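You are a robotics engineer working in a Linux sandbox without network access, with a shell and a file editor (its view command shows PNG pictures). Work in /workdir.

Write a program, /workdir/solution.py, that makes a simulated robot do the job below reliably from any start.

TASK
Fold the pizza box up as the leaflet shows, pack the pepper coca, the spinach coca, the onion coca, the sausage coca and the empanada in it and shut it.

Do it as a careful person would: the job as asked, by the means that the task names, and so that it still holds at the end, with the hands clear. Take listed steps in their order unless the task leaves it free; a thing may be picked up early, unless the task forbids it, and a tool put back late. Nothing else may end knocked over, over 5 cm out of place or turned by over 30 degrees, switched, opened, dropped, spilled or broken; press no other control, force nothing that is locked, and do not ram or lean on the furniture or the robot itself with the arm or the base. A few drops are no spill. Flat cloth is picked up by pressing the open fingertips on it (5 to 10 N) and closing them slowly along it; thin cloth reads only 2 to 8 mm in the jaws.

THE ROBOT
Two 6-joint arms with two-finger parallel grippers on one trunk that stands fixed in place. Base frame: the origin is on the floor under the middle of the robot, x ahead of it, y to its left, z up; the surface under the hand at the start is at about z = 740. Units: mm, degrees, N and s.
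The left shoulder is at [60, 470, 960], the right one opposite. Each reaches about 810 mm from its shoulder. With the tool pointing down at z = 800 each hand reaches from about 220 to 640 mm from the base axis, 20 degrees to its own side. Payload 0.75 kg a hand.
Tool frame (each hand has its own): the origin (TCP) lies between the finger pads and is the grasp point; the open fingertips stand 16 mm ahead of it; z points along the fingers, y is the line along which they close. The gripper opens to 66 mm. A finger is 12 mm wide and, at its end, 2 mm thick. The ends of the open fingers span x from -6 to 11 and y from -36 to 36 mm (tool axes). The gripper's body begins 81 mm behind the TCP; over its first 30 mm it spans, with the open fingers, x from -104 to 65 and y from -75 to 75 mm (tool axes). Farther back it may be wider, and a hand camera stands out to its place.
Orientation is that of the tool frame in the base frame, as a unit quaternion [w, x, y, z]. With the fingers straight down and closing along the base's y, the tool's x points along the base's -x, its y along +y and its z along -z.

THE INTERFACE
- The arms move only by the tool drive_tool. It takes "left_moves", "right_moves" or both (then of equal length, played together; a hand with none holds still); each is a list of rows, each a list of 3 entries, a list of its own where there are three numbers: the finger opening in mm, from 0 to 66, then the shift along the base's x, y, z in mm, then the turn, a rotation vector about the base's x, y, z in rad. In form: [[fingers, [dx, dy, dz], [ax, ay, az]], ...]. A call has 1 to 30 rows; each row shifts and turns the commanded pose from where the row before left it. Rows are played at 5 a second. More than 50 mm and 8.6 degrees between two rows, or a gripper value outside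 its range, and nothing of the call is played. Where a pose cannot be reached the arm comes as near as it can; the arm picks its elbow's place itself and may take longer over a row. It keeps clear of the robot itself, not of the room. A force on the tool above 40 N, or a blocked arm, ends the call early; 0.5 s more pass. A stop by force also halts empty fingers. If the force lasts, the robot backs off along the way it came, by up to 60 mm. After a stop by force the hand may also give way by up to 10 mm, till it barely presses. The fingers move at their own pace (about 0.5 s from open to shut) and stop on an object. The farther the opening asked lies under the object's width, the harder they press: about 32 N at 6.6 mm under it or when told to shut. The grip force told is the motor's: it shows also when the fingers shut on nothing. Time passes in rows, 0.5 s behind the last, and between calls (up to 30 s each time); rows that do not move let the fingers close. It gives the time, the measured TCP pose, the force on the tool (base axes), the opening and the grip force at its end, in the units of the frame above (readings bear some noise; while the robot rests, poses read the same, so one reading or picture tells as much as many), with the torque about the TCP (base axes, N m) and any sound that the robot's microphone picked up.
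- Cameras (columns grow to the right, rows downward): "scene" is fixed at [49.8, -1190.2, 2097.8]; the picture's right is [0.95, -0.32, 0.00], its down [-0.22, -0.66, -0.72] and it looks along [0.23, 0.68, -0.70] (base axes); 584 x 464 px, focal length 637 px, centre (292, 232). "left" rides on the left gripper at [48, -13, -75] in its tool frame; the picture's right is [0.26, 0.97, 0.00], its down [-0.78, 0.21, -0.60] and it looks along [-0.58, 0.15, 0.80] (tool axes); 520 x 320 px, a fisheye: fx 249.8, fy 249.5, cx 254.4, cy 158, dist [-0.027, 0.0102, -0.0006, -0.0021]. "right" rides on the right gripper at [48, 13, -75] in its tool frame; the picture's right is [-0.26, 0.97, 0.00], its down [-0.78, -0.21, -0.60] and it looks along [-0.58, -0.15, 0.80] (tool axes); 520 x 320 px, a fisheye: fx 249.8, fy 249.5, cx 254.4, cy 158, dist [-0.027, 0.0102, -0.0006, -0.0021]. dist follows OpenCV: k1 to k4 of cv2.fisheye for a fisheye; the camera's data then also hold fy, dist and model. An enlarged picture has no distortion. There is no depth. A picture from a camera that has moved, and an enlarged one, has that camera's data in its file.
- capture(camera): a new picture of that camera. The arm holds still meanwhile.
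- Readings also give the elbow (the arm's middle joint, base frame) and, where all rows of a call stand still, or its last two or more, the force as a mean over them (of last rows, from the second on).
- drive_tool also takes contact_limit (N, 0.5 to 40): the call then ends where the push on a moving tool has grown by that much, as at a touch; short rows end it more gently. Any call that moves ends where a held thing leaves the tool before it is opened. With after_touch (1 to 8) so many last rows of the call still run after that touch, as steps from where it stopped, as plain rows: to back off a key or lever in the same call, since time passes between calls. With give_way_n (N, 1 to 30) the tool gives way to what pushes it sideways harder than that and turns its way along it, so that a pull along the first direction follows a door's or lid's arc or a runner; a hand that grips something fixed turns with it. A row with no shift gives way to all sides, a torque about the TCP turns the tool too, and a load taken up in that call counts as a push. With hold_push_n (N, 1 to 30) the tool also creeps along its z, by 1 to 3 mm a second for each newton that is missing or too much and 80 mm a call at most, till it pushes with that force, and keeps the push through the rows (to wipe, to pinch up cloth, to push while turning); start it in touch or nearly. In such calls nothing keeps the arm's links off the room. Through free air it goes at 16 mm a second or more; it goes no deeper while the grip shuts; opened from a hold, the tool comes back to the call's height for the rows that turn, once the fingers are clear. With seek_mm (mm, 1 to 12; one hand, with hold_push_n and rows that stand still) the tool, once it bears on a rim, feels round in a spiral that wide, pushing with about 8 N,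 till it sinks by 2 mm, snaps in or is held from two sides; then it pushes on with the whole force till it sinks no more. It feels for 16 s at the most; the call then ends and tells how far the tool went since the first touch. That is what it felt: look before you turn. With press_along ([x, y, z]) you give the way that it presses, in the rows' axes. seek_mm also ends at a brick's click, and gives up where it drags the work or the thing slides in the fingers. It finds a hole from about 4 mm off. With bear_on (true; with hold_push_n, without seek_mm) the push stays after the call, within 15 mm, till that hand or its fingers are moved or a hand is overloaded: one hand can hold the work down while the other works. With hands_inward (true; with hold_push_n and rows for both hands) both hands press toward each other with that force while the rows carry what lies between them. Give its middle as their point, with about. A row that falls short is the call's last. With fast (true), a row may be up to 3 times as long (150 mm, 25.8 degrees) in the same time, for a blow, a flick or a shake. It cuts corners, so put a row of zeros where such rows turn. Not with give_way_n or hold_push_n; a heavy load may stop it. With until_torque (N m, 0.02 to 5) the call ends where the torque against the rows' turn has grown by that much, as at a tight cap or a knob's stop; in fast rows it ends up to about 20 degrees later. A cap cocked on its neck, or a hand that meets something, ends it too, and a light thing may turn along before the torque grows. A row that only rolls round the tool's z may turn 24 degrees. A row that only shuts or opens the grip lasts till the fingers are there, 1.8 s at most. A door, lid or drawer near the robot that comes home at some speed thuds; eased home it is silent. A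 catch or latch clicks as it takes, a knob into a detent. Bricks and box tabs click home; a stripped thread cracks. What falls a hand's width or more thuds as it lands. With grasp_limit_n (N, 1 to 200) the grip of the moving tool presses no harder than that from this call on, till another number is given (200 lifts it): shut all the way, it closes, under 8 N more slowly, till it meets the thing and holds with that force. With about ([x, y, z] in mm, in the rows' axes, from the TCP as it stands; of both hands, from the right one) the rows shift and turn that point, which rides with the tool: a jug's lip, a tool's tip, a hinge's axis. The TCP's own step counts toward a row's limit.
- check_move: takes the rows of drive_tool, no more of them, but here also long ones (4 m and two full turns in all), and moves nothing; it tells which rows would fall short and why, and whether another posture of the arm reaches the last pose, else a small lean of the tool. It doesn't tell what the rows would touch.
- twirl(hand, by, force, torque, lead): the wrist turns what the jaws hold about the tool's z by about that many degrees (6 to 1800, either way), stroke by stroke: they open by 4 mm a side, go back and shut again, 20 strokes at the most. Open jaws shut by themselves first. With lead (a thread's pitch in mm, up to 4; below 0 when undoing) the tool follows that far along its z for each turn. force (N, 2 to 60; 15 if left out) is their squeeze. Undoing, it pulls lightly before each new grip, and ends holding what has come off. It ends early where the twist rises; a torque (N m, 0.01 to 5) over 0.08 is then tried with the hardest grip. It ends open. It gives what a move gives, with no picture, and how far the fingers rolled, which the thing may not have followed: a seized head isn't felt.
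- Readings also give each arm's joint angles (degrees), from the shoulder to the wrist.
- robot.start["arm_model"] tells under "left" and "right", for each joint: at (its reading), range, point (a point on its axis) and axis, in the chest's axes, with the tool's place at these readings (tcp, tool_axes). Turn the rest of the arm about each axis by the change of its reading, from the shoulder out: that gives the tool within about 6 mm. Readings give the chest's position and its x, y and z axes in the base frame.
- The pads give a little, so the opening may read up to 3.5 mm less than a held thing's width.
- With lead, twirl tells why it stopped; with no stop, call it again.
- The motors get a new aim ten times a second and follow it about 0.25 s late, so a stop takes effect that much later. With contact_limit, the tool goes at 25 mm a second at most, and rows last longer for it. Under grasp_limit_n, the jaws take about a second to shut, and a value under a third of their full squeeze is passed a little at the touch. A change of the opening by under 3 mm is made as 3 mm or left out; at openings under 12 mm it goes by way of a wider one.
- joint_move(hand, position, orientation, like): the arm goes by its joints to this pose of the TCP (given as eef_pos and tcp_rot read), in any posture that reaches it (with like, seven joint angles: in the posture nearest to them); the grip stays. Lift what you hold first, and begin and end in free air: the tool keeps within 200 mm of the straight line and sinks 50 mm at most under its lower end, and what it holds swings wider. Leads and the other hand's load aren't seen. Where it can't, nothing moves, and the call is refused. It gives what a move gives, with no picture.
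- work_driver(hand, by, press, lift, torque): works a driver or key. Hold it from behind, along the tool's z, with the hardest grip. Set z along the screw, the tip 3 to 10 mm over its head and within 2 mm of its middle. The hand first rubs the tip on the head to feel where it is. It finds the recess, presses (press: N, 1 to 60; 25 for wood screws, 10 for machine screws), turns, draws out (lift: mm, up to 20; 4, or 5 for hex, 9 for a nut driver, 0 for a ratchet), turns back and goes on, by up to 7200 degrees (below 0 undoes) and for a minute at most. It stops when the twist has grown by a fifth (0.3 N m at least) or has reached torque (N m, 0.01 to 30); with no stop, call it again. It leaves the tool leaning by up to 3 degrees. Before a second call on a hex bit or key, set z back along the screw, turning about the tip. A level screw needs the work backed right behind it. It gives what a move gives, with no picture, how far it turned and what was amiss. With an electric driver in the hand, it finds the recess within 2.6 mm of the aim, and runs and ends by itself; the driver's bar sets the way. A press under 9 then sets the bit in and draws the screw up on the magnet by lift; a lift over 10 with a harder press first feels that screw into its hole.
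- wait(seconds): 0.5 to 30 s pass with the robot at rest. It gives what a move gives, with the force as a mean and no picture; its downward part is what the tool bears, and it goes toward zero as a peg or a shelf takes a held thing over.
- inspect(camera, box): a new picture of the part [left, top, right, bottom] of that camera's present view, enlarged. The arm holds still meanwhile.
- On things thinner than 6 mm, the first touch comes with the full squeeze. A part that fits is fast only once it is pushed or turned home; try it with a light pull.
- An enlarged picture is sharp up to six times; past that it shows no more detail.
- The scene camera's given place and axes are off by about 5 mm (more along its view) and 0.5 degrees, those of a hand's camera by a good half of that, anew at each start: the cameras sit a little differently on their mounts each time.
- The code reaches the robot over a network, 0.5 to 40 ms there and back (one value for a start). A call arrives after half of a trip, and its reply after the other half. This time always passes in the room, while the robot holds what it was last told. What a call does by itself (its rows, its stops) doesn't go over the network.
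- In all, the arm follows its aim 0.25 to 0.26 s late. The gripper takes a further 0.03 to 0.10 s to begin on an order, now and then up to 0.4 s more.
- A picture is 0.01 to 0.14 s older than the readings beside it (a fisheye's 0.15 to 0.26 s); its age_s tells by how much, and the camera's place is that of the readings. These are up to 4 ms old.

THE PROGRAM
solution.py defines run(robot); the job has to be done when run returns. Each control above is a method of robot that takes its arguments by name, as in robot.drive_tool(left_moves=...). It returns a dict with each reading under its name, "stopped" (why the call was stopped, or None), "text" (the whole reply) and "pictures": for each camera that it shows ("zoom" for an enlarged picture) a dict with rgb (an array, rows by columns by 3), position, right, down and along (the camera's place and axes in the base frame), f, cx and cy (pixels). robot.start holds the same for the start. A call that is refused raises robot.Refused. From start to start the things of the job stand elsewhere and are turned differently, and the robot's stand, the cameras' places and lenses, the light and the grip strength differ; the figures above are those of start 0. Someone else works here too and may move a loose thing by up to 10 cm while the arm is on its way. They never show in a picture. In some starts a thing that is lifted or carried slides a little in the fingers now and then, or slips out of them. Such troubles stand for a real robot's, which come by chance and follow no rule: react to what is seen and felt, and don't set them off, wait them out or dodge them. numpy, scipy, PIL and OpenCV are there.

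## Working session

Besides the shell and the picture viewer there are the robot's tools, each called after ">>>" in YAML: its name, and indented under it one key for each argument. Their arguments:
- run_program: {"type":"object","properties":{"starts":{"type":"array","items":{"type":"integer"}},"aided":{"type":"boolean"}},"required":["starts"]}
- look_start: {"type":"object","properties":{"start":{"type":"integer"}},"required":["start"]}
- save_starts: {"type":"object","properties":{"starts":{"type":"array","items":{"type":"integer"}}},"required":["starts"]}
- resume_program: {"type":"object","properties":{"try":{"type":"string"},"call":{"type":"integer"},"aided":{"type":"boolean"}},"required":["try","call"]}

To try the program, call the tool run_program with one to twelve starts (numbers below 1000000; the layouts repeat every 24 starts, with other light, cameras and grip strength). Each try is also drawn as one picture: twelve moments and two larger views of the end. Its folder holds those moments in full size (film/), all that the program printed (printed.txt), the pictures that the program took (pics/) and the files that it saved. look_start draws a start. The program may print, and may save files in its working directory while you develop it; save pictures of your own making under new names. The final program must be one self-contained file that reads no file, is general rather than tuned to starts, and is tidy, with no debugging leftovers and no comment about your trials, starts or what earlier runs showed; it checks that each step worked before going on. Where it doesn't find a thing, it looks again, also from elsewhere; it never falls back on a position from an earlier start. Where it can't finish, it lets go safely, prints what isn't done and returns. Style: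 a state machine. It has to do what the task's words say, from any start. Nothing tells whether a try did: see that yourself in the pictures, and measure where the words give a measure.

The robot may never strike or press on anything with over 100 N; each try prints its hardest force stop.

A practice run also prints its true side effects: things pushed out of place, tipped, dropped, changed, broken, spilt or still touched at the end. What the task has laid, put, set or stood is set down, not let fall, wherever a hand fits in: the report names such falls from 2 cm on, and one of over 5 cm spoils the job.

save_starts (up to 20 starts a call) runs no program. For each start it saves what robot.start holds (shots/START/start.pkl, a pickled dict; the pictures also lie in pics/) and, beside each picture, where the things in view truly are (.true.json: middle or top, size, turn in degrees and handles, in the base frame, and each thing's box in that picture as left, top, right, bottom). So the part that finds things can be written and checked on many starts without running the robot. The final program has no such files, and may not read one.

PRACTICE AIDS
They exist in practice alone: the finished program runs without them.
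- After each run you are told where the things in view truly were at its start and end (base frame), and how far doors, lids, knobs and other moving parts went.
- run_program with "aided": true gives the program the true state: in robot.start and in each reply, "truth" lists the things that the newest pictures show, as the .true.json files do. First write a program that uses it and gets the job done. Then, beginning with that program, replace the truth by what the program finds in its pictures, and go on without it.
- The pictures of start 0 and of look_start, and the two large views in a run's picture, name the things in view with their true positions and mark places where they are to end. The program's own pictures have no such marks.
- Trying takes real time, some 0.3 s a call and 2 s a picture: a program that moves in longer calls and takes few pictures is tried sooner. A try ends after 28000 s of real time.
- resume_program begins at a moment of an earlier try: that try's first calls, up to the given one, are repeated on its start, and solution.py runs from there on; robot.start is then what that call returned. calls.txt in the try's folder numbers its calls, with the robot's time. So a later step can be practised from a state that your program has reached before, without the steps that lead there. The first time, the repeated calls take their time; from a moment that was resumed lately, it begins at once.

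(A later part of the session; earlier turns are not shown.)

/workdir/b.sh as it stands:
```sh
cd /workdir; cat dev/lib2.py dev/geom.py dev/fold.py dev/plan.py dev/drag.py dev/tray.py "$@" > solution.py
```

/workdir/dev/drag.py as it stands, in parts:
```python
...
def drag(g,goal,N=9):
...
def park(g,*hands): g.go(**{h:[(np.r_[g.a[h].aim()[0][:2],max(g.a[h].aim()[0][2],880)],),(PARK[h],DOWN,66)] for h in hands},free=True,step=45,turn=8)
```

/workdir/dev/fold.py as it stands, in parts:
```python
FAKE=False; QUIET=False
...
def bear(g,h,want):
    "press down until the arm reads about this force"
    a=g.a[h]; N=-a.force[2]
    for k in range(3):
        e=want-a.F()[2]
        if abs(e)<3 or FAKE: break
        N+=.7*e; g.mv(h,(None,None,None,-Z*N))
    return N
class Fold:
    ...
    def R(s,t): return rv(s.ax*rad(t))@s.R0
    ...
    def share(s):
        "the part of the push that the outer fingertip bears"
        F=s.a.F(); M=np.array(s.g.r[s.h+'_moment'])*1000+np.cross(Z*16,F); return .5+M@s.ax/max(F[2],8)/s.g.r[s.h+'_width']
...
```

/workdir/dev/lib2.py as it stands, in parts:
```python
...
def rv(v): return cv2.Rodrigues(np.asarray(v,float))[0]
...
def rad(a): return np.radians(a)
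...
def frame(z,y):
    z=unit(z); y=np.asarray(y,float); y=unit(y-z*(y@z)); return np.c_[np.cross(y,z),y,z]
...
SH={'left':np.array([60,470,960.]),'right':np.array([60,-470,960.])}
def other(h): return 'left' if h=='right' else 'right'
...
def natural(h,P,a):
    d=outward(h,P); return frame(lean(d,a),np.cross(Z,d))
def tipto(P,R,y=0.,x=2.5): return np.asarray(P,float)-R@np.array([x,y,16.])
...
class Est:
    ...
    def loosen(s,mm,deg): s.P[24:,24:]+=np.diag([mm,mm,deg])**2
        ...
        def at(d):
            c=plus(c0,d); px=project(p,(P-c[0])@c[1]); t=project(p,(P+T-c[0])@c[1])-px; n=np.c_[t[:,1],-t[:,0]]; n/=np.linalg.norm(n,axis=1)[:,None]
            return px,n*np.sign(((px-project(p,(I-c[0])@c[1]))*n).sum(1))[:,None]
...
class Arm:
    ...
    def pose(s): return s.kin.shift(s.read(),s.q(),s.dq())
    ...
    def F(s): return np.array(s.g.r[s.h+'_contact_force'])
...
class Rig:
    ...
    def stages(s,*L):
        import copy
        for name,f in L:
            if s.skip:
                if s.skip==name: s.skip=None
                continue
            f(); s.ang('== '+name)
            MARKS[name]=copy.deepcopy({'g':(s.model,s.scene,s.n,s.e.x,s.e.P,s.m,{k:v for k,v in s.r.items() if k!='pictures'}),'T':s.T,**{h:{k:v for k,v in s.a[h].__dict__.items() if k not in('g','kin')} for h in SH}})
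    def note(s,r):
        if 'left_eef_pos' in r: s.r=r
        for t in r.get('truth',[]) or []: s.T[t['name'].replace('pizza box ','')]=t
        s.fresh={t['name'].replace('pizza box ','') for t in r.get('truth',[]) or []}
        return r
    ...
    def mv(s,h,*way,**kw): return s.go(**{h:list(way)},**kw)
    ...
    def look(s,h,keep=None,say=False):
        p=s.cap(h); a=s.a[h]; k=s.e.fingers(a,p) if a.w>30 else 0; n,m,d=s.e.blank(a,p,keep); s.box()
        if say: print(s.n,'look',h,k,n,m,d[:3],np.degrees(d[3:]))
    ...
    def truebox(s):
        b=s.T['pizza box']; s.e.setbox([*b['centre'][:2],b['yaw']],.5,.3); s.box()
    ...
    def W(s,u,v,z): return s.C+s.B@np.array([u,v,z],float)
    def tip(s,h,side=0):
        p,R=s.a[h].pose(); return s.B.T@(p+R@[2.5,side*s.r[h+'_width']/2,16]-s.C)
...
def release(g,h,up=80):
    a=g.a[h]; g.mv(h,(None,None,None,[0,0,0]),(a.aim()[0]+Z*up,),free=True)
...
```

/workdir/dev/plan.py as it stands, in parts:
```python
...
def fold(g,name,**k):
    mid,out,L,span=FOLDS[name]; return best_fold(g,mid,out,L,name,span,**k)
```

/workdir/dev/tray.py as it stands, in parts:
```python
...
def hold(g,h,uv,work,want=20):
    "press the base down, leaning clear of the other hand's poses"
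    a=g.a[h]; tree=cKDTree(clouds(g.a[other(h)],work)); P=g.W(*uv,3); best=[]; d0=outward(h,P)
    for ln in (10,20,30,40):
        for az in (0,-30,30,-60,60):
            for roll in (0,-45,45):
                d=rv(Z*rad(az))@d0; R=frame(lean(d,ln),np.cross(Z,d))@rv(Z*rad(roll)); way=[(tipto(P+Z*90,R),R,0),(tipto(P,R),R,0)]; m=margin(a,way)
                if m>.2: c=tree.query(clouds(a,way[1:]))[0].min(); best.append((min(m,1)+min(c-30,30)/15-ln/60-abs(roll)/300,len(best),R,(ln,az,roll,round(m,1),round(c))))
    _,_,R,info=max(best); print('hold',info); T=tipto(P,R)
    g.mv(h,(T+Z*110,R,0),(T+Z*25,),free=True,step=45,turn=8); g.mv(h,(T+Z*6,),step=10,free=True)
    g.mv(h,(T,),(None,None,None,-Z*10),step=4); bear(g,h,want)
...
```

View /workdir/start0/pics/000_scene.png

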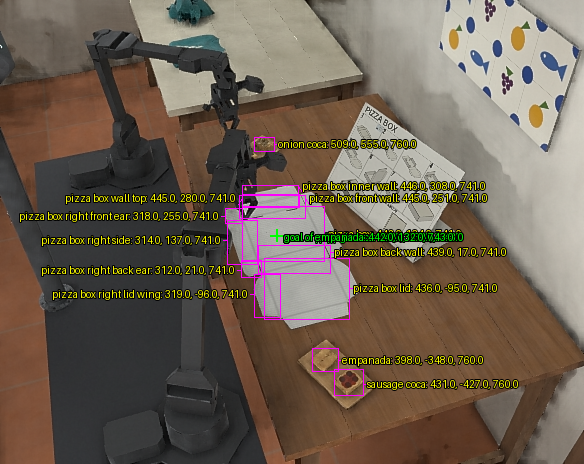

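```bash
cd /workdir; cat > dev/e15.py <<'E'
def trial(s,grip=11,t0=-2.8,first=False,tt=6,hold=30):
    g,h=s.g,s.h; s.frame(); d=62.5-s.L
    if first: g.mv(h,s.at(s.H-s.o*d+Z*70,t0,66),free=True,step=45,turn=8); g.e.loosen(4,2); g.look(h)
    g.truebox(); s.frame(); I=s.H-s.o*d+Z*3; hov=12
    g.mv(h,s.at(I+Z*hov,t0,66),free=True); g.mv(h,s.at(I+Z*hov,t0,66),s.at(I+Z*6,t0,66),free=True,step=12)
    g.mv(h,s.at(I,t0,66),(None,None,None,-Z*10),step=3); N=bear(g,h,26); out=f'{h[0]} sh{s.share():.1f}'
    w=s.L+d; F=-Z*N-s.o*2; g.mv(h,s.at(I,t0,w,9,F),(None,),(None,),late=True,grasp_limit_n=grip); out+=f' F{s.a.F()[2]:.0f} w{g.r[h+"_width"]:.0f} sh{s.share():.1f}:'
    A=lambda:g.T[s.name]['now']
    g.mv(h,s.at(I,1,w,9),s.at(I,tt,w,15),(None,)); out+=f' a={A():.1f}'
    g.note(g.robot.wait(seconds=hold)); g.n+=1; out+=f' held {A():.1f}'
    g.mv(h,(None,None,None,-Z*5),s.at(I,tt,66),(None,),(None,None,None,[0,0,0]),s.at(I+Z*30,5,66),late=True); print(out,f'res {A():.1f}',g.T['pizza box']['centre'][:2])
def main(g,robot):
    def t():
        g.strict=False
        for name in ('left lid wing','lid flap','right side','left side'):
            g.truebox(); k,m=fold(g,name); print(name,k.lean0,round(m,1))
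            if m>0: trial(k,first=True); trial(k,tt=10); park(g,k.h)
    g.stages(('place',0),('t',t))
RESUME=('034_start21','place')
E
sh b.sh dev/e15.py; python3 - <<'E'
import json
T=json.load(open('/workdir/shots/0/pics/000_scene.true.json'))['things']
for t in T[:6]: print(t)
E
```

```text
{'name': 'pizza box', 'centre': [442.0, 134.0, 741.0], 'size': [203.0, 183.0, 3.0], 'yaw': 179.0, 'tilt': 0, 'foot_top_z': [740.0, 743.0], 'box': [242, 206, 324, 261]}
{'name': 'pepper coca', 'centre': [365.0, 463.0, 760.0], 'size': [56.0, 46.0, 20.0], 'yaw': -62.0, 'tilt': 0, 'foot_top_z': [750.0, 770.0]}
{'name': 'pizza box inside', 'top': [442.0, 132.0, 743.0], 'size': [176.0, 146.0], 'yaw': 179.0}
{'name': 'spinach coca', 'centre': [437.0, 509.0, 760.0], 'size': [56.0, 46.0, 20.0], 'yaw': -64.0, 'tilt': 0, 'foot_top_z': [750.0, 770.0]}
{'name': 'onion coca', 'centre': [509.0, 555.0, 760.0], 'size': [56.0, 46.0, 20.0], 'yaw': -54.0, 'tilt': 0, 'foot_top_z': [750.0, 770.0], 'box': [254, 137, 274, 151]}
{'name': 'sausage coca', 'centre': [431.0, -427.0, 760.0], 'size': [56.0, 46.0, 20.0], 'yaw': 23.0, 'tilt': 0, 'foot_top_z': [750.0, 770.0], 'box': [334, 369, 363, 395]}
```

>>> resume_program:
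  try: "034_start21"
  call: 25
  aided: true

```text
start 21: the program ran to its end; ended at 422 s after 84 calls; force stops 0; side effects: none; picture: runs/036_start21/film.png
truly, at the start (base frame, mm): pizza box middle [376.0, 18.0, 741.0], turned 171.0 degrees; pepper coca middle [400.0, 286.0, 760.0], turned -65.0 degrees; pizza box inside top [376.0, 17.0, 743.0], turned 171.0 degrees; spinach coca middle [473.0, 328.0, 760.0], turned -66.0 degrees; onion coca middle [547.0, 371.0, 760.0], turned -56.0 degrees; sausage coca middle [445.0, -457.0, 760.0], turned 99.0 degrees; empanada middle [361.0, -470.0, 760.0], turned 102.0 degrees; pizza box back wall middle [359.0, -98.0, 741.0], turned to -0.0 degrees (shut 90.0, open 0.0); pizza box lid middle [342.0, -208.0, 741.0], turned to 0.0 degrees (shut 90.0, open 0.0); pizza box right back ear middle [233.0, -78.0, 741.0], turned to 0.0 degrees (shut 90.0, open 0.0); pizza box right lid wing middle [226.0, -194.0, 741.0], turned to 0.0 degrees (shut 90.0, open 0.0); pizza box right front ear middle [268.0, 153.0, 741.0], turned to -0.0 degrees (shut 90.0, open 0.0); pizza box left back ear middle [485.0, -116.0, 741.0], turned to 0.0 degrees (shut 90.0, open 0.0); pizza box left lid wing middle [458.0, -229.0, 741.0], turned to 0.0 degrees (shut 90.0, open 0.0); pizza box front wall middle [394.0, 134.0, 741.0], turned to -0.0 degrees (shut 90.0, open 0.0); pizza box wall top middle [398.0, 163.0, 741.0], turned to -0.0 degrees (shut 90.0, open 0.0)
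truly, at the end (base frame, mm): pizza box middle [384.0, 11.0, 741.0], turned 172.0 degrees; pepper coca middle [400.0, 286.0, 760.0], turned -65.0 degrees; pizza box inside top [384.0, 9.0, 743.0], turned 172.0 degrees; spinach coca middle [473.0, 328.0, 760.0], turned -66.0 degrees; onion coca middle [547.0, 371.0, 760.0], turned -56.0 degrees; sausage coca middle [445.0, -457.0, 760.0], turned 99.0 degrees; empanada middle [361.0, -470.0, 760.0], turned 102.0 degrees; pizza box lid flap middle [338.0, -323.0, 742.0], turned to 0.5 degrees (shut 90.0, open 0.0); serving board middle [403.0, -463.0, 745.0], turned 99.0 degrees; pizza box lid middle [353.0, -216.0, 742.0], turned to -0.0 degrees (shut 90.0, open 0.0); serving board middle [473.0, 328.0, 745.0], turned -60.0 degrees; pizza box right lid wing middle [237.0, -203.0, 742.0], turned to 0.3 degrees (shut 90.0, open 0.0); pizza box left lid wing middle [468.0, -235.0, 742.0], turned to 0.2 degrees (shut 90.0, open 0.0); pizza box inner wall middle [408.0, 184.0, 742.0], turned to 0.0 degrees (shut 90.0, open 0.0); pizza box right front ear middle [274.0, 145.0, 742.0], turned to 0.1 degrees (shut 90.0, open 0.0); pizza box wall top middle [404.0, 156.0, 742.0], turned to -0.0 degrees (shut 90.0, open 0.0)
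truly, parts that move: pizza box back wall turns from 90 (shut) to 0 (open) degrees: -0 at the start, -0.2 to 0.1 on the way, 0 at the end; pizza box lid turns from 90 (shut) to 0 (open) degrees: 0 at the start, -0.1 to 0.1 on the way, -0 at the end; pizza box right back ear turns from 90 (shut) to 0 (open) degrees: 0 at the start, 0 to 0 on the way, 0 at the end; pizza box right lid wing turns from 90 (shut) to 0 (open) degrees: 0 at the start, 0 to 0.3 on the way, 0.3 at the end; pizza box right front ear turns from 90 (shut) to 0 (open) degrees: -0 at the start, -0 to 0.1 on the way, 0.1 at the end; pizza box left back ear turns from 90 (shut) to 0 (open) degrees: 0 at the start, 0 to 0.1 on the way, 0.1 at the end; pizza box left lid wing turns from 90 (shut) to 0 (open) degrees: 0 at the start, 0 to 11.5 on the way, 0.2 at the end; pizza box front wall turns from 90 (shut) to 0 (open) degrees: -0 at the start, -0 to 0.2 on the way, 0.1 at the end
left lid wing 6 1.0
r sh0.1 F14 w63 sh-0.0: a=11.5 held 11.3 res 0.3 [386.0, 15.0]
r sh-0.1 F16 w60 sh-0.2: a=0.2 held 0.2 res 0.2 [383.0, 14.0]
lid flap 6 1.2
r sh0.4 F24 w63 sh-0.1: a=12.6 held 12.6 res 0.0 [385.0, 17.0]
r sh0.8 F29 w63 sh0.3: a=0.4 held 0.4 res 0.4 [386.0, 20.0]
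right side 6 1.6
l sh1.0 F29 w57 sh0.8: a=7.9 held 8.1 res 0.0 [389.0, 16.0]
l sh0.9 F27 w57 sh0.6: a=12.5 held 12.2 res 0.1 [393.0, 12.0]
left side 12 1.7
r sh-0.2 F16 w60 sh0.3: a=8.3 held 8.4 res 0.1 [387.0, 11.0]
r sh-0.1 F14 w60 sh0.2: a=0.4 held 0.4 res 0.4 [384.0, 11.0]
109 == t box 384 11 741 172  LF=0.5
```

```bash
cd /workdir; for r in 032 033 035; do echo "-- $r"; grep -v '^ *$' runs/${r}_*/printed.txt | cut -c1-200 | head -24; done; ls runs | tail -8
```

```text
-- 032
right side left [101.5 -65. ] 8 1.7 shoulder
32 off (0,40.0) (66,40.2) w66.0 g0 F-3,-3 a=10 box 395 18 175
41 off (-4,44.4) (62,44.1) w66.0 g0 F-4,-3 a=25 box 402 15 174
49 off (-8,49.6) (58,49.6) w65.5 g0 F-4,-2 a=35 box 408 12 173
56 over 125 (-20,4.5) (-6,14.9) w17.5 g0 F13,30 a=122 box 409 13 173
58 off (-14,61.3) (52,61.6) w65.5 g0 F-4,-3 a=66 box 416 10 173
64 over 156 (-41,5.5) (-22,16.4) w21.6 g9 F7,25 a=149 box 416 10 172
66 off (-34,60.5) (31,60.6) w65.8 g0 F-5,-5 a=84 box 421 8 172
68 == near box 421 8 741 172  RBE=-9.0 RFE=-8.9
left side right [-101.5   65. ] 16 0.8 shoulder
79 off (-8,39.3) (58,38.9) w66.0 g0 F-8,0 a=0 box 419 8 172
87 off (-8,37.6) (58,37.4) w66.0 g0 F-8,2 a=1 box 415 6 172
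95 off (-7,38.7) (59,38.3) w66.0 g0 F-9,1 a=0 box 412 4 172
104 off (-8,37.8) (58,37.8) w65.8 g0 F-9,1 a=1 box 410 4 172
113 off (-7,38.6) (59,38.3) w66.0 g0 F-8,1 a=0 box 406 1 172
121 off (-8,35.7) (58,35.8) w66.0 g0 F-7,0 a=0 box 404 0 171
129 off (-11,37.5) (55,36.8) w66.0 g0 F-7,2 a=0 box 401 -1 171
138 off (-7,38.6) (59,38.3) w66.0 g0 F-7,1 a=1 box 397 -3 171
140 == far box 397 -3 741 171  RBE=-9.0 RFE=-8.9
144 dragged box 394 14 741 177  RFE=-8.9 RS=83.4
145 fix [ 1.4 -3.  -1.5] [ 1.1  0.5 -0.6] box 394 14 741 177  RFE=-8.9 RS=83.4
146 fix [ 1.4 -3.1 -1.5] [ 0.4  0.3 -0.7] box 394 14 741 177  RFE=-8.9 RS=83.4
147 fix [ 1.3 -3.1 -1.5] [ 0.2  0.3 -0.7] box 394 14 741 177  RFE=-8.9 RS=83.4
148 up box 394 14 742 177  RFE=-8.9 RS=83.4
-- 033
left side right [-101.5   65. ] 12 1.6 shoulder
31 shut d=11 (-10,3.2) (50,2.1) w59.8 g11 F6,18 a=0 box 382 15 175
32 turn 50 (-13,4.1) (18,27.2) w39.3 g0 F2,26 a=1 box 381 15 175
34 off (-8,40.2) (58,40.3) w66.0 g0 F-8,1 a=1 box 382 14 175
40 shut d=11 (-10,3.0) (49,1.6) w59.6 g10 F6,17 a=1 box 380 12 175
41 turn 49 (-11,4.6) (19,26.5) w37.7 g0 F4,22 a=0 box 380 12 174
43 off (-9,37.2) (56,36.9) w65.5 g0 F-8,1 a=0 box 382 12 174
49 shut d=11 (-11,3.1) (49,1.9) w60.5 g10 F5,15 a=0 box 382 13 175
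50 turn 48 (-13,4.6) (18,27.0) w38.9 g0 F4,20 a=1 box 381 13 174
52 off (-11,38.5) (55,38.6) w65.5 g0 F-7,1 a=1 box 382 12 174
right side left [101.5 -65. ] 6 1.3 shoulder
61 shut d=11 (-11,3.5) (52,1.0) w62.8 g10 F8,23 a=0 box 382 12 174
62 turn 50 (-12,4.8) (20,27.4) w39.1 g0 F7,26 a=2 box 382 15 174
64 off (-10,39.8) (55,40.2) w65.8 g0 F-5,-2 a=2 box 384 13 174
69 shut d=11 (-10,3.9) (52,1.3) w62.1 g11 F7,23 a=2 box 383 13 174
70 turn 50 (-9,5.0) (35,38.0) w55.7 g8 F14,30 a=50 box 383 12 173
72 off (0,37.4) (66,37.6) w66.0 g0 F-3,-3 a=22 box 392 8 172
left lid wing right [-97. 210.] 6 1.0 sing
82 shut d=20 (-20,2.8) (42,0.5) w62.3 g10 F8,16 a=0 box 390 7 172
83 turn 60 (-24,3.9) (2,24.1) w32.9 g0 F0,27 a=0 box 390 6 172
85 off (-21,37.7) (44,37.4) w65.5 g0 F-5,1 a=0 box 391 6 172
92 shut d=20 (-19,2.8) (41,0.8) w60.3 g10 F8,16 a=0 box 389 5 172
93 turn 58 (-19,3.8) (8,23.8) w33.8 g0 F-1,27 a=0 box 389 4 171
95 off (-19,39.4) (46,39.3) w65.8 g0 F-5,0 a=0 box 391 3 172
-- 035
left lid wing 6 1.0 r sh 1.0 0.4 F14 w56: 0.0/9/52 0.6/8/51 8.9/0/46 t=11 a=0 [378.0, 23.0]
lid flap 6 1.2 !! 51 right stopped in row 1 (right hand): the force on the tool passed its limit  []
r sh 1.0 0.9 0.9 -0.1 F26 w62: -0.2/6/58 6.1/0/45 t=6 a=0 [382.0, 38.0]
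right side 6 1.2 l sh 1.1 0.8 0.8 0.8 0.8 0.8 0.1 F23 w57: -0.1/0/48 t=1 a=1 [414.0, 34.0]
left side 18 1.3 r sh 0.1 F14 w57: 0.4/5/50 0.8/5/49 8.7/0/45 t=11 a=0 [381.0, 48.0]
right lid wing 6 -0.5 82 == t box 381 48 741 170  RLW=0.5 WT=0.5
030_start21
031_start21
032_start21
033_start21
034_start0
034_start21
035_start21
036_start21
```

```bash
cd /workdir; cat > dev/e16.py <<'E'
def main(g,robot):
    def t():
        g.strict=False; g.truebox(); h='right'; a=g.a[h]
        for uv in ((120,335,0),(40,250,3)):
            P=g.W(*uv); R=natural(h,P,0)@rv(X*rad(6)); T=tipto(P,R,-33)
            s=1 if (R@[0,33,16])[2]<(R@[0,-33,16])[2] else -1; T=tipto(P,R,s*33)
            g.mv(h,(T+Z*60,R,66),(T+Z*25,),free=True); g.mv(h,(T+Z*6,),step=8,free=True); g.mv(h,(T,),step=3); out=''
            for N in (3,6,10,14,18,22,26,30,34):
                g.mv(h,(None,None,None,-Z*N),(None,)); out+=f' {a.F()[2]:.0f}:{g.tip(h,s)[2]:.2f}'
                if a.F()[2]>33: break
            print(out); release(g,h,40)
    g.stages(('place',0),('t',t))
RESUME=('034_start21','place')
E
sh b.sh dev/e16.py; python3 dev/fake.py 21 2>&1 | tail -5
```

```text
    ~~~~~~~~^^^^^^^^^^
  File "<string>", line 189, in run
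  File "<string>", line 481, in main
  File "<string>", line 210, in stages
TypeError: 'int' object is not callable
```

>>> resume_program:
  try: "034_start21"
  call: 25
  aided: true

```text
start 21: the program ran to its end; ended at 69 s after 26 calls; force stops 0; side effects: none; picture: runs/037_start21/film.png
truly, at the start (base frame, mm): pizza box middle [376.0, 18.0, 741.0], turned 171.0 degrees; pepper coca middle [400.0, 286.0, 760.0], turned -65.0 degrees; pizza box inside top [376.0, 17.0, 743.0], turned 171.0 degrees; spinach coca middle [473.0, 328.0, 760.0], turned -66.0 degrees; onion coca middle [547.0, 371.0, 760.0], turned -56.0 degrees; sausage coca middle [445.0, -457.0, 760.0], turned 99.0 degrees; empanada middle [361.0, -470.0, 760.0], turned 102.0 degrees; pizza box back wall middle [359.0, -98.0, 741.0], turned to -0.0 degrees (shut 90.0, open 0.0); pizza box lid middle [342.0, -208.0, 741.0], turned to 0.0 degrees (shut 90.0, open 0.0); pizza box right back ear middle [233.0, -78.0, 741.0], turned to 0.0 degrees (shut 90.0, open 0.0); pizza box right lid wing middle [226.0, -194.0, 741.0], turned to 0.0 degrees (shut 90.0, open 0.0); pizza box right front ear middle [268.0, 153.0, 741.0], turned to -0.0 degrees (shut 90.0, open 0.0); pizza box left back ear middle [485.0, -116.0, 741.0], turned to 0.0 degrees (shut 90.0, open 0.0); pizza box left lid wing middle [458.0, -229.0, 741.0], turned to 0.0 degrees (shut 90.0, open 0.0); pizza box front wall middle [394.0, 134.0, 741.0], turned to -0.0 degrees (shut 90.0, open 0.0); pizza box wall top middle [398.0, 163.0, 741.0], turned to -0.0 degrees (shut 90.0, open 0.0)
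truly, at the end (base frame, mm): pizza box middle [390.0, 16.0, 742.0], turned 176.0 degrees; pepper coca middle [400.0, 286.0, 760.0], turned -65.0 degrees; pizza box inside top [389.0, 14.0, 743.0], turned 176.0 degrees; spinach coca middle [473.0, 328.0, 760.0], turned -66.0 degrees; onion coca middle [547.0, 371.0, 760.0], turned -56.0 degrees; sausage coca middle [445.0, -457.0, 760.0], turned 99.0 degrees; empanada middle [361.0, -470.0, 760.0], turned 102.0 degrees; pizza box lid middle [374.0, -213.0, 741.0], turned to 0.0 degrees (shut 90.0, open 0.0); pizza box lid flap middle [366.0, -320.0, 742.0], turned to 0.2 degrees (shut 90.0, open 0.0); pizza box right lid wing middle [257.0, -208.0, 742.0], turned to 0.2 degrees (shut 90.0, open 0.0); pizza box left lid wing middle [490.0, -225.0, 742.0], turned to 0.2 degrees (shut 90.0, open 0.0); pizza box back wall middle [381.0, -101.0, 742.0], turned to -0.0 degrees (shut 90.0, open 0.0); pizza box right back ear middle [255.0, -92.0, 742.0], turned to 0.0 degrees (shut 90.0, open 0.0); pizza box left back ear middle [508.0, -110.0, 742.0], turned to 0.0 degrees (shut 90.0, open 0.0); serving board middle [403.0, -463.0, 745.0], turned 99.0 degrees; serving board middle [473.0, 328.0, 745.0], turned -60.0 degrees
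truly, parts that move: pizza box back wall turns from 90 (shut) to 0 (open) degrees: -0 at the start, -0.1 to -0 on the way, -0 at the end; pizza box lid turns from 90 (shut) to 0 (open) degrees: 0 at the start, 0 to 0 on the way, 0 at the end; pizza box right back ear turns from 90 (shut) to 0 (open) degrees: 0 at the start, 0 to 0 on the way, 0 at the end; pizza box right lid wing turns from 90 (shut) to 0 (open) degrees: 0 at the start, 0 to 0.2 on the way, 0.2 at the end; pizza box right front ear turns from 90 (shut) to 0 (open) degrees: -0 at the start, -0 to -0 on the way, 0 at the end; pizza box left back ear turns from 90 (shut) to 0 (open) degrees: 0 at the start, 0 to 0 on the way, 0 at the end; pizza box left lid wing turns from 90 (shut) to 0 (open) degrees: 0 at the start, 0 to 0.2 on the way, 0.2 at the end; pizza box front wall turns from 90 (shut) to 0 (open) degrees: -0 at the start, -0 to -0 on the way, -0 at the end
 6:0.43 14:0.27 15:0.23 18:0.16 26:0.14 24:0.15 29:0.02 33:0.02 34:0.02
 4:2.42 9:2.18 15:2.08 17:2.00 23:1.96 22:2.02 27:1.92 32:1.76 34:1.79
51 == t box 390 16 742 176
```

```bash
cd /workdir
cat > dev/e17.py <<'E'
def lift(s,uv,E=12,t0=-6):
    g,h=s.g,s.h; s.frame()
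    def at(a,out=0,z=0,F=None):
        P=s.H+Z*1.5+(s.L+out)*(s.o*np.cos(rad(a))+Z*np.sin(rad(a)))+1.5*(s.o*np.sin(rad(a))-Z*np.cos(rad(a)))+Z*z
        return tipto(P,s.R(t0),s.so*33,s.xc),s.R(t0),66,F
    g.mv(h,at(0,5,70),free=True,step=45,turn=8); g.e.loosen(4,2); g.look(h); g.truebox(); s.frame()
    hold(g,other(h),uv,[at(0,5),at(30)],27); g.truebox(); s.frame()
    g.mv(h,at(0,5,15),free=True); g.mv(h,at(0,5,15),at(0,5,6),free=True,step=12)
    g.mv(h,at(0,5,0),(None,None,None,-Z*6),step=3); out=f'{h[0]} F{s.a.F()[2]:.0f}'
    def rel(): p,R=s.a.pose(); O=p+R@[s.xc,s.so*33,16]-s.H; return f'({O@s.o:.1f},{O@s.ax:.1f},{O[2]:.1f})'
    out+=rel()
    g.mv(h,at(0,0,0,-Z*6-s.o*3),(None,None,None,-Z*6-s.o*E),(None,),step=3); out+=f' F{s.a.F()@s.o:.0f},{s.a.F()[2]:.0f}'+rel()
    for a in (8,16,24,32):
        g.mv(h,at(a,0,0,-s.o*E),step=3); now=g.T[s.name]['now'] if not FAKE else a; out+=f' {now:.0f}'+rel()
        if now<2: break
    g.mv(h,(None,None,None,[0,0,0]),at(32,15),at(32,15,40),free=True); print(out,'res',g.T[s.name].get('now'),g.T['pizza box']['centre'][:2],g.T['pizza box']['yaw'])
    release(g,other(h),100)
def main(g,robot):
    def t():
        g.strict=False
        for name,uv in (('left lid wing',(40,130)),('lid flap',(0,0)),('left side',(70,10)),('right side',(-70,0))):
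            g.truebox(); k,m=fold(g,name); print(name,k.lean0,round(m,1),end=' ')
            if m>0: lift(k,uv); park(g,*SH)
    g.stages(('place',(lambda:(g.truebox(),drag(g,(388,15,176)),park(g,*SH)))),('t',t))
RESUME=('034_start21','place')
E
sh b.sh dev/e17.py; python3 dev/fake.py 21 2>&1 | tail -12
```

```text
r F0(47.0,0.0,0.0) F0,0(42.0,0.0,-0.0) 8(41.8,0.0,5.9) 16(40.8,0.0,11.6) 24(39.0,0.0,17.2) 32(36.4,0.0,22.5) res 0.0 [np.float64(388.0), np.float64(15.0)] 176.0
lid flap 6 1.6 hold (10, 60, 0, np.float64(2.7), 173)
Traceback (most recent call last):
  File "/workdir/dev/fake.py", line 43, in <module>
    S['run'](Fake(st))
    ~~~~~~~~^^^^^^^^^^
  File "<string>", line 189, in run
  File "<string>", line 493, in main
  File "<string>", line 210, in stages
  File "<string>", line 492, in t
  File "<string>", line 485, in lift
KeyError: 'lid flap'
```

```bash
cd /workdir; sed -i "s/g.T\[s.name\].get('now')/g.T.get(s.name,{}).get('now')/" dev/e17.py; sed -i "s/(ln,az,roll,round(m,1),round(c))/(ln,az,roll,float(round(m,1)),round(c))/" dev/tray.py; sh b.sh dev/e17.py; python3 dev/fake.py 21 2>&1 | grep -v res | tail -12
```

```text
left lid wing 6 1.2 hold (30, -30, 0, 1.6, 62)
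lid flap 6 1.6 hold (10, 60, 0, 2.7, 173)
left side 12 1.1 hold (10, -30, 0, 4.0, 60)
   WARN 51 {'right reach': -2, 'right elbow': 11}
right side 6 1.4 hold (20, 30, 0, 1.7, 65)
   WARN 58 {'left platform': 10}
```

>>> resume_program:
  try: "034_start21"
  call: 25
  aided: true

```text
start 21: the program ran to its end; ended at 134 s after 57 calls; force stops 2, the hardest at 40 N; side effects: none; picture: runs/038_start21/film.png
truly, at the start (base frame, mm): pizza box middle [376.0, 18.0, 741.0], turned 171.0 degrees; pepper coca middle [400.0, 286.0, 760.0], turned -65.0 degrees; pizza box inside top [376.0, 17.0, 743.0], turned 171.0 degrees; spinach coca middle [473.0, 328.0, 760.0], turned -66.0 degrees; onion coca middle [547.0, 371.0, 760.0], turned -56.0 degrees; sausage coca middle [445.0, -457.0, 760.0], turned 99.0 degrees; empanada middle [361.0, -470.0, 760.0], turned 102.0 degrees; pizza box back wall middle [359.0, -98.0, 741.0], turned to -0.0 degrees (shut 90.0, open 0.0); pizza box lid middle [342.0, -208.0, 741.0], turned to 0.0 degrees (shut 90.0, open 0.0); pizza box right back ear middle [233.0, -78.0, 741.0], turned to 0.0 degrees (shut 90.0, open 0.0); pizza box right lid wing middle [226.0, -194.0, 741.0], turned to 0.0 degrees (shut 90.0, open 0.0); pizza box right front ear middle [268.0, 153.0, 741.0], turned to -0.0 degrees (shut 90.0, open 0.0); pizza box left back ear middle [485.0, -116.0, 741.0], turned to 0.0 degrees (shut 90.0, open 0.0); pizza box left lid wing middle [458.0, -229.0, 741.0], turned to 0.0 degrees (shut 90.0, open 0.0); pizza box front wall middle [394.0, 134.0, 741.0], turned to -0.0 degrees (shut 90.0, open 0.0); pizza box wall top middle [398.0, 163.0, 741.0], turned to -0.0 degrees (shut 90.0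, open 0.0)
truly, at the end (base frame, mm): pizza box middle [416.0, 14.0, 741.0], turned -177.0 degrees; pepper coca middle [400.0, 286.0, 760.0], turned -65.0 degrees; pizza box inside top [416.0, 13.0, 743.0], turned -177.0 degrees; spinach coca middle [473.0, 328.0, 760.0], turned -66.0 degrees; onion coca middle [547.0, 371.0, 760.0], turned -56.0 degrees; sausage coca middle [445.0, -457.0, 760.0], turned 99.0 degrees; empanada middle [361.0, -470.0, 760.0], turned 102.0 degrees; serving board middle [403.0, -463.0, 745.0], turned 99.0 degrees; pizza box lid flap middle [433.0, -322.0, 742.0], turned to -0.2 degrees (shut 90.0, open 0.0); pizza box right lid wing middle [311.0, -224.0, 742.0], turned to 0.1 degrees (shut 90.0, open 0.0); serving board middle [473.0, 328.0, 745.0], turned -60.0 degrees; pizza box lid middle [428.0, -215.0, 742.0], turned to 0.0 degrees (shut 90.0, open 0.0); pizza box inner wall middle [408.0, 189.0, 742.0], turned to 0.0 degrees (shut 90.0, open 0.0); pizza box wall top middle [409.0, 160.0, 742.0], turned to 0.0 degrees (shut 90.0, open 0.0); pizza box right front ear middle [284.0, 125.0, 742.0], turned to 0.2 degrees (shut 90.0, open 0.0); pizza box front wall middle [410.0, 132.0, 742.0], turned to 0.1 degrees (shut 90.0, open 0.0)
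truly, parts that move: pizza box back wall turns from 90 (shut) to 0 (open) degrees: -0 at the start, -0 to 0.7 on the way, 0 at the end; pizza box lid turns from 90 (shut) to 0 (open) degrees: 0 at the start, -0.1 to 0.7 on the way, 0 at the end; pizza box right back ear turns from 90 (shut) to 0 (open) degrees: 0 at the start, 0 to 0.4 on the way, 0.3 at the end; pizza box right lid wing turns from 90 (shut) to 0 (open) degrees: 0 at the start, 0 to 0.2 on the way, 0.1 at the end; pizza box right front ear turns from 90 (shut) to 0 (open) degrees: -0 at the start, -0 to 0.2 on the way, 0.2 at the end; pizza box left back ear turns from 90 (shut) to 0 (open) degrees: 0 at the start, 0 to 0.5 on the way, 0.5 at the end; pizza box left lid wing turns from 90 (shut) to 0 (open) degrees: 0 at the start, -0.1 to 1.1 on the way, 1.1 at the end; pizza box front wall turns from 90 (shut) to 0 (open) degrees: -0 at the start, -0 to 0.1 on the way, 0.1 at the end
left lid wing 6 1.0 hold (30, -30, 0, 1.6, 62)
r F8(47.4,1.0,-1.7) F22,4(41.6,0.5,-1.2) -0(37.6,3.1,-0.6) res 1.1 [389.0, 13.0] 175.0
lid flap 6 1.3 hold (10, 60, 0, 2.6, 172)
r F11(47.0,-1.0,-0.5) F24,17(43.8,-0.2,-0.1) -1(43.5,0.4,1.9) res -0.2 [390.0, 12.0] 175.0
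left side 12 1.5 hold (10, -30, 0, 4.2, 60)
!! 65 right stopped in row 2 (left hand): the force on the tool passed its limit a []
r F2(58.4,4.4,4.7) F8,-1(47.3,-2.9,5.7) 0(-13.2,-54.2,8.6) res 0.3 [390.0, 11.0] 176.0
right side 6 1.5 hold (10, 0, -45, 1.1, 65)
!! 79 right stopped in row 3 (left hand): the force on the tool passed its limit a []
r F8(56.6,0.2,-0.5) F18,12(40.9,-3.9,-0.6) 0(28.9,-8.6,-0.3) res 0.4 [416.0, 14.0] -177.0
82 == t box 416 14 741 -177
```

```bash
cd /workdir
cat > dev/e18.py <<'E'
def trial(s,grip=11,t0=-2.6,first=False,want=24):
    g,h=s.g,s.h; s.frame(); d=62.5-s.L
    if first: g.mv(h,s.at(s.H-s.o*d+Z*70,t0,66),free=True,step=45,turn=8); g.e.loosen(4,2); g.look(h)
    g.truebox(); s.frame(); I=s.H-s.o*d+Z*3; hov=12
    g.mv(h,s.at(I+Z*hov,t0,66),free=True); g.mv(h,s.at(I+Z*hov,t0,66),s.at(I+Z*6,t0,66),free=True,step=12)
    g.mv(h,s.at(I,t0,66),(None,None,None,-Z*10),step=3); N=bear(g,h,want)
    def say(t):
        p,R=s.a.pose(); w=g.r[h+'_width']; A,O=[np.c_[s.o,s.ax,Z].T@(p+R@[s.xc,k*s.so*w/2,16]-s.H) for k in(-1,1)]; a=g.T[s.name]['now'] if not FAKE else 9
        print(f"t{t:.0f} I{A} O{O} w{w:.1f} g{g.r[h+'_grip_force']:.0f} a{a:.1f} h{O[2]-s.L*np.sin(rad(a)):.1f} F{np.c_[s.o,s.ax,Z].T@s.a.F()}",*map(int,g.T['pizza box']['centre'][:2])); return a
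    say(t0); w=s.L+d; F=-Z*N-s.o*2; g.mv(h,s.at(I,t0,w,9,F),(None,),(None,),late=True,grasp_limit_n=grip); say(t0)
    for t in range(0,26,2):
        g.mv(h,s.at(I,t,w-t/10,15))
        if say(t)<1 and t>3: break
    g.mv(h,(None,None,None,-Z*5),s.at(I,t,66),(None,),(None,None,None,[0,0,0]),s.at(I+Z*30,5,66),late=True)
def main(g,robot):
    def t():
        g.strict=False
        for name in ('left lid wing','lid flap','right side','left side'):
            g.truebox(); k,m=fold(g,name); print(name,k.h,k.lean0,round(m,1))
            if m>0: trial(k,first=True); park(g,k.h)
        print(' '*700)
    g.stages(('place',0),('t',t))
RESUME=('034_start21','place')
E
sh b.sh dev/e18.py
```

```text
(no output)
```

>>> resume_program:
  try: "034_start21"
  call: 25
  aided: true

```text
start 21: the program ran to its end; ended at 145 s after 75 calls; force stops 0; side effects: none; picture: runs/039_start21/film.png
truly, at the start (base frame, mm): pizza box middle [376.0, 18.0, 741.0], turned 171.0 degrees; pepper coca middle [400.0, 286.0, 760.0], turned -65.0 degrees; pizza box inside top [376.0, 17.0, 743.0], turned 171.0 degrees; spinach coca middle [473.0, 328.0, 760.0], turned -66.0 degrees; onion coca middle [547.0, 371.0, 760.0], turned -56.0 degrees; sausage coca middle [445.0, -457.0, 760.0], turned 99.0 degrees; empanada middle [361.0, -470.0, 760.0], turned 102.0 degrees; pizza box back wall middle [359.0, -98.0, 741.0], turned to -0.0 degrees (shut 90.0, open 0.0); pizza box lid middle [342.0, -208.0, 741.0], turned to 0.0 degrees (shut 90.0, open 0.0); pizza box right back ear middle [233.0, -78.0, 741.0], turned to 0.0 degrees (shut 90.0, open 0.0); pizza box right lid wing middle [226.0, -194.0, 741.0], turned to 0.0 degrees (shut 90.0, open 0.0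); pizza box right front ear middle [268.0, 153.0, 741.0], turned to -0.0 degrees (shut 90.0, open 0.0); pizza box left back ear middle [485.0, -116.0, 741.0], turned to 0.0 degrees (shut 90.0, open 0.0); pizza box left lid wing middle [458.0, -229.0, 741.0], turned to 0.0 degrees (shut 90.0, open 0.0); pizza box front wall middle [394.0, 134.0, 741.0], turned to -0.0 degrees (shut 90.0, open 0.0); pizza box wall top middle [398.0, 163.0, 741.0], turned to -0.0 degrees (shut 90.0, open 0.0)
truly, at the end (base frame, mm): pizza box middle [391.0, 14.0, 741.0], turned 175.0 degrees; pepper coca middle [400.0, 286.0, 760.0], turned -65.0 degrees; pizza box inside top [390.0, 12.0, 743.0], turned 175.0 degrees; spinach coca middle [473.0, 328.0, 760.0], turned -66.0 degrees; onion coca middle [547.0, 371.0, 760.0], turned -56.0 degrees; sausage coca middle [445.0, -457.0, 760.0], turned 99.0 degrees; empanada middle [361.0, -470.0, 760.0], turned 102.0 degrees; pizza box lid flap middle [359.0, -321.0, 742.0], turned to 0.2 degrees (shut 90.0, open 0.0); serving board middle [403.0, -463.0, 745.0], turned 99.0 degrees; serving board middle [473.0, 328.0, 745.0], turned -60.0 degrees; pizza box lid middle [369.0, -214.0, 742.0], turned to -0.0 degrees (shut 90.0, open 0.0); pizza box right lid wing middle [252.0, -206.0, 742.0], turned to 0.2 degrees (shut 90.0, open 0.0); pizza box inner wall middle [407.0, 188.0, 742.0], turned to -0.0 degrees (shut 90.0, open 0.0); pizza box right front ear middle [275.0, 143.0, 745.0], turned to 0.0 degrees (shut 90.0, open 0.0); pizza box left lid wing middle [485.0, -229.0, 742.0], turned to 0.2 degrees (shut 90.0, open 0.0); pizza box wall top middle [404.0, 160.0, 742.0], turned to -0.0 degrees (shut 90.0, open 0.0)
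truly, parts that move: pizza box back wall turns from 90 (shut) to 0 (open) degrees: -0 at the start, -0.1 to 0.1 on the way, 0 at the end; pizza box lid turns from 90 (shut) to 0 (open) degrees: 0 at the start, -0.1 to 0.1 on the way, -0 at the end; pizza box right back ear turns from 90 (shut) to 0 (open) degrees: 0 at the start, 0 to 0 on the way, 0 at the end; pizza box right lid wing turns from 90 (shut) to 0 (open) degrees: 0 at the start, 0 to 0.2 on the way, 0.2 at the end; pizza box right front ear turns from 90 (shut) to 0 (open) degrees: -0 at the start, -0 to -0 on the way, 0 at the end; pizza box left back ear turns from 90 (shut) to 0 (open) degrees: 0 at the start, 0 to 0.1 on the way, 0.1 at the end; pizza box left lid wing turns from 90 (shut) to 0 (open) degrees: 0 at the start, 0 to 11.2 on the way, 0.2 at the end; pizza box front wall turns from 90 (shut) to 0 (open) degrees: -0 at the start, -0 to 0.1 on the way, 0.1 at the end
3.2   3.8   1.9] O[30.6 10.8 16.7] w46.7 g0 a1.0 h15.8 F[ 8.7 -5.6 14. ] 391 14
t24 I[-13.4   3.5   1.9] O[29.6 10.7 18. ] w46.5 g0 a1.0 h17.1 F[ 8.8 -6.7 14.2] 391 14
                                                                                                                                                                                                                                                                                                                                                                                                                                                                                                                                                                                                                                                                                                                            
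100 == t box 391 14 741 175
```

```bash
cd /workdir; grep -v '^ *$' runs/039*/printed.txt | sed 's/  */ /g' | cut -c1-130
```

```text
left lid wing right 6 1.0
t-3 I[-21.2 0.7 1.3] O[44.4 7.5 -1.6] w66.0 g1 a0.2 h-1.8 F[-0.2 0. 22.5] 390 15
t-3 I[-22.5 1.4 1.7] O[39.9 8.1 -1. ] w62.8 g10 a0.6 h-1.4 F[ 8.4 -4.7 11.8] 389 15
t0 I[-22.1 1.5 1.7] O[40.4 8.2 1.2] w62.8 g10 a3.6 h-1.4 F[ 9.5 -3.9 12.8] 389 15
t2 I[-22.2 1.5 1.5] O[40. 8.2 2.9] w62.6 g10 a6.2 h-1.6 F[ 9.6 -3.5 12.4] 389 15
t4 I[-22.4 1.4 1.6] O[39.7 8.1 5.3] w62.6 g9 a9.2 h-1.4 F[ 8.5 -4.1 13. ] 389 15
t6 I[-22.8 1.6 2. ] O[38.6 8.4 7.4] w62.1 g11 a11.2 h-0.7 F[ 9.1 -4.5 12. ] 388 15
t8 I[-23.3 1.8 1.5] O[34.8 8.5 8.5] w58.9 g0 a0.9 h7.9 F[ 3.3 -0.4 15.1] 388 15
lid flap right 6 1.4
t-3 I[-19.8 -0.2 2.3] O[45.6 6.4 -0.6] w65.8 g0 a0.2 h-0.8 F[-1.8 -2.7 22. ] 389 16
t-3 I[-19.2 -0. 2.3] O[45. 6.6 -0.4] w64.6 g11 a0.3 h-0.7 F[ 5.2 -0.4 19.6] 389 15
t0 I[-19.3 0. 2.2] O[44.8 6.7 2. ] w64.4 g10 a3.5 h-0.6 F[ 7. 1.9 23.2] 390 15
t2 I[-19.5 -0. 2. ] O[44.6 6.6 3.8] w64.4 g10 a6.4 h-0.9 F[ 7.8 2.7 23.8] 390 15
t4 I[-19.5 0. 2.2] O[44.5 6.8 6.2] w64.4 g10 a9.2 h-0.5 F[ 8.2 1.4 21.5] 390 15
t6 I[-19.4 0.4 2.3] O[44.1 7.7 8.3] w64.2 g10 a11.2 h0.1 F[ 8.9 2. 21.9] 390 15
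t8 I[-18.7 0.8 2.3] O[33.4 8.9 8.4] w53.1 g0 a0.1 h8.3 F[ 4.7 -2.2 17.9] 390 15
right side left 6 1.4
t-3 I[-11. 0.8 3.9] O[54.5 7.9 0.9] w66.0 g0 a0.1 h0.8 F[ 2.4 3.4 23.5] 390 18
t-3 I[-4.2 0.8 3.5] O[52.3 7.5 1.1] w57.0 g8 a0.0 h1.1 F[ 7.3 3.8 27.6] 388 19
t0 I[-4.2 0.8 3.3] O[52.2 7.5 2.9] w56.8 g10 a2.3 h0.9 F[10.9 6.8 22.2] 388 19
t2 I[-4.4 0.7 3.4] O[52. 7.4 4.9] w56.8 g11 a4.4 h1.0 F[10.8 5.9 22. ] 388 19
t4 I[-4.7 0.7 3.6] O[51.4 7.6 7.1] w56.6 g11 a6.7 h1.1 F[11.4 6.4 22.8] 389 18
t6 I[-4.8 0.5 3.6] O[51.2 7.4 8.5] w56.6 g10 a8.4 h1.0 F[11.8 6.3 23.1] 389 18
t8 I[-5.3 0.2 3.6] O[50.2 7.4 10.6] w56.4 g10 a10.6 h1.1 F[10.6 6.3 24.9] 389 18
t10 I[-5.7 -0. 4. ] O[49.6 7.1 12.6] w56.4 g10 a12.7 h1.4 F[12.2 5.3 22.8] 389 17
t12 I[-5.3 0.1 3.8] O[49.3 7.2 14.2] w56.1 g10 a14.7 h1.2 F[11.4 3.7 23. ] 389 17
t14 I[-6.5 -0.1 4.2] O[47.8 7.2 16.4] w56.1 g9 a17.1 h1.3 F[ 9.1 1.4 23.4] 390 17
t16 I[-7.3 -0.3 4.1] O[46.4 7.3 17.6] w55.9 g10 a18.6 h1.3 F[11.4 5.3 22.4] 390 16
t18 I[-7.1 -0.1 4.3] O[46.1 7.4 19.8] w55.9 g11 a20.9 h1.5 F[12. 5. 24.1] 390 16
t20 I[-7.3 -0.3 4.3] O[45.3 7.3 21.1] w55.7 g10 a22.7 h1.3 F[10.9 3.8 23.4] 390 16
t22 I[-7.2 -0.4 4.2] O[44.3 7.2 23. ] w55.4 g9 a25.1 h1.2 F[10.9 2.6 21.5] 390 16
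t24 I[-7.3 -0.5 4.2] O[43.7 7.2 24.3] w55.4 g9 a26.8 h1.2 F[11.8 1.2 23.6] 390 16
left side right 12 1.3
t-3 I[-12. 2.6 1. ] O[53.6 9.7 -0.5] w66.0 g0 a0.1 h-0.6 F[-0.2 -4.1 24.4] 393 15
t-3 I[-12.7 3.3 1. ] O[46.8 9.7 -0.2] w59.8 g10 a0.2 h-0.4 F[ 7.5 -7. 16.5] 392 14
t0 I[-12.7 3.3 1.3] O[46.8 9.7 1.5] w59.8 g10 a1.8 h-0.1 F[10.2 -9. 14.2] 392 14
t2 I[-13. 3.5 1.2] O[35.3 8.2 2.8] w48.5 g0 a1.0 h1.9 F[ 2.7 -1.3 17.4] 392 14
t4 I[-12.9 3.5 1.3] O[35.1 8.1 3.8] w48.3 g0 a1.0 h2.9 F[ 5.4 -4.1 18.6] 392 14
t6 I[-12.8 3.4 1.3] O[34.9 8.1 5.3] w48.1 g0 a1.0 h4.4 F[ 5.6 -4.2 17. ] 392 14
t8 I[-12.9 3.6 1.4] O[34.3 8.5 6.9] w47.8 g0 a1.0 h6.0 F[ 5.4 -4.4 17.2] 392 14
t10 I[-12.7 3.5 1.6] O[34.1 8.6 8.5] w47.6 g0 a1.0 h7.6 F[ 6.2 -4.1 15.8] 391 14
t12 I[-12.7 3.3 1.6] O[33.7 8.9 9.9] w47.4 g0 a1.0 h9.0 F[ 6.7 -5.7 16.3] 391 14
t14 I[-12.7 3.5 1.6] O[33.4 9.2 11.2] w47.4 g0 a1.0 h10.3 F[ 6.4 -4.7 14.6] 391 14
t16 I[-12.7 3.4 1.7] O[32.6 9.6 12.4] w46.9 g0 a1.0 h11.5 F[ 8.6 -6.4 13.9] 391 14
t18 I[-12.8 3.6 1.8] O[31.8 10.1 13.9] w46.7 g0 a1.0 h13.0 F[ 8.3 -5.8 14.8] 391 14
t20 I[-13. 3.5 1.8] O[31.2 10.2 15.4] w46.7 g0 a1.0 h14.5 F[ 8.7 -6.4 13.9] 391 14
t22 I[-13.2 3.8 1.9] O[30.6 10.8 16.7] w46.7 g0 a1.0 h15.8 F[ 8.7 -5.6 14. ] 391 14
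t24 I[-13.4 3.5 1.9] O[29.6 10.7 18. ] w46.5 g0 a1.0 h17.1 F[ 8.8 -6.7 14.2] 391 14
100 == t box 391 14 741 175 
```

```bash
cd /workdir
cat > dev/e19.py <<'E'
def trial(s,grip=11,first=False,want=24,back=-5.5):
    g,h=s.g,s.h; s.frame(); d=62.5-s.L; t0=-2.3
    if first: g.mv(h,s.at(s.H-s.o*d+Z*70,t0,66),free=True,step=45,turn=8); g.e.loosen(4,2); g.look(h)
    g.truebox(); s.frame(); I=s.H-s.o*d+Z*3; hov=12
    g.mv(h,s.at(I+Z*hov,t0,66),free=True); g.mv(h,s.at(I+Z*hov,t0,66),s.at(I+Z*6,t0,66),free=True,step=12)
    g.mv(h,s.at(I,t0,66),(None,None,None,-Z*10),step=3); N=bear(g,h,want)
    def say(t):
        p,R=s.a.pose(); w=g.r[h+'_width']; A,O=[np.c_[s.o,s.ax,Z].T@(p+R@[s.xc,k*s.so*w/2,16]-s.H) for k in(-1,1)]; a=g.T[s.name]['now'] if not FAKE else 9
        print(f"t{t:.0f} I{A[::2]} O{O[::2]} w{w:.1f} g{g.r[h+'_grip_force']:.0f} a{a:.1f} sh{s.share():.1f} F{np.c_[s.o,Z].T@s.a.F()}",*map(int,g.T['pizza box']['centre'][:2])); return a
    w=s.L+d; F=-Z*N-s.o*3; g.mv(h,s.at(I,t0,w,6,F),(None,),(None,),late=True,grasp_limit_n=grip); say(t0)
    w=g.r[h+'_width']; I=I-s.o*1
    g.mv(h,s.at(I+Z*1,-4,w,3),s.at(I+Z*2,back,w,3),(None,)); say(back)
    g.mv(h,*[s.at(I+Z*z,t,w,k) for t,z,k in((-4.5,1.2,3),(-3.5,.6,6.2),(-2.7,0,6.2),(-1.9,0,9.4),(-1,0,9.4),(0,0,12.6))]); say(0)
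    w=g.r[h+'_width']
    for t in (8,20):
        g.mv(h,s.at(I,t,w-t/10,15),turn=3)
        if say(t)<2: break
    g.mv(h,(None,None,None,-Z*5),s.at(I,t,66),(None,),(None,None,None,[0,0,0]),s.at(I+Z*30,5,66),late=True)
def main(g,robot):
    def t():
        g.strict=False
        for name in ('left lid wing','lid flap','right side','left side'):
            g.truebox(); k,m=fold(g,name); print(name,k.h,k.lean0,round(m,1))
            if m>0: trial(k,first=True); park(g,k.h)
        print(' '*700)
    g.stages(('place',0),('t',t))
RESUME=('034_start21','place')
E
sh b.sh dev/e19.py; cat > p.sh <<'E'
R=$(ls -d /workdir/runs/* | tail -${2:-1}); for r in $R; do grep -v '^ *$' $r/printed.txt | sed 's/  */ /g;s/\[ /[/g' | cut -c1-170 | tail -${1:-60}; done
E
```

```text
(no output)
```

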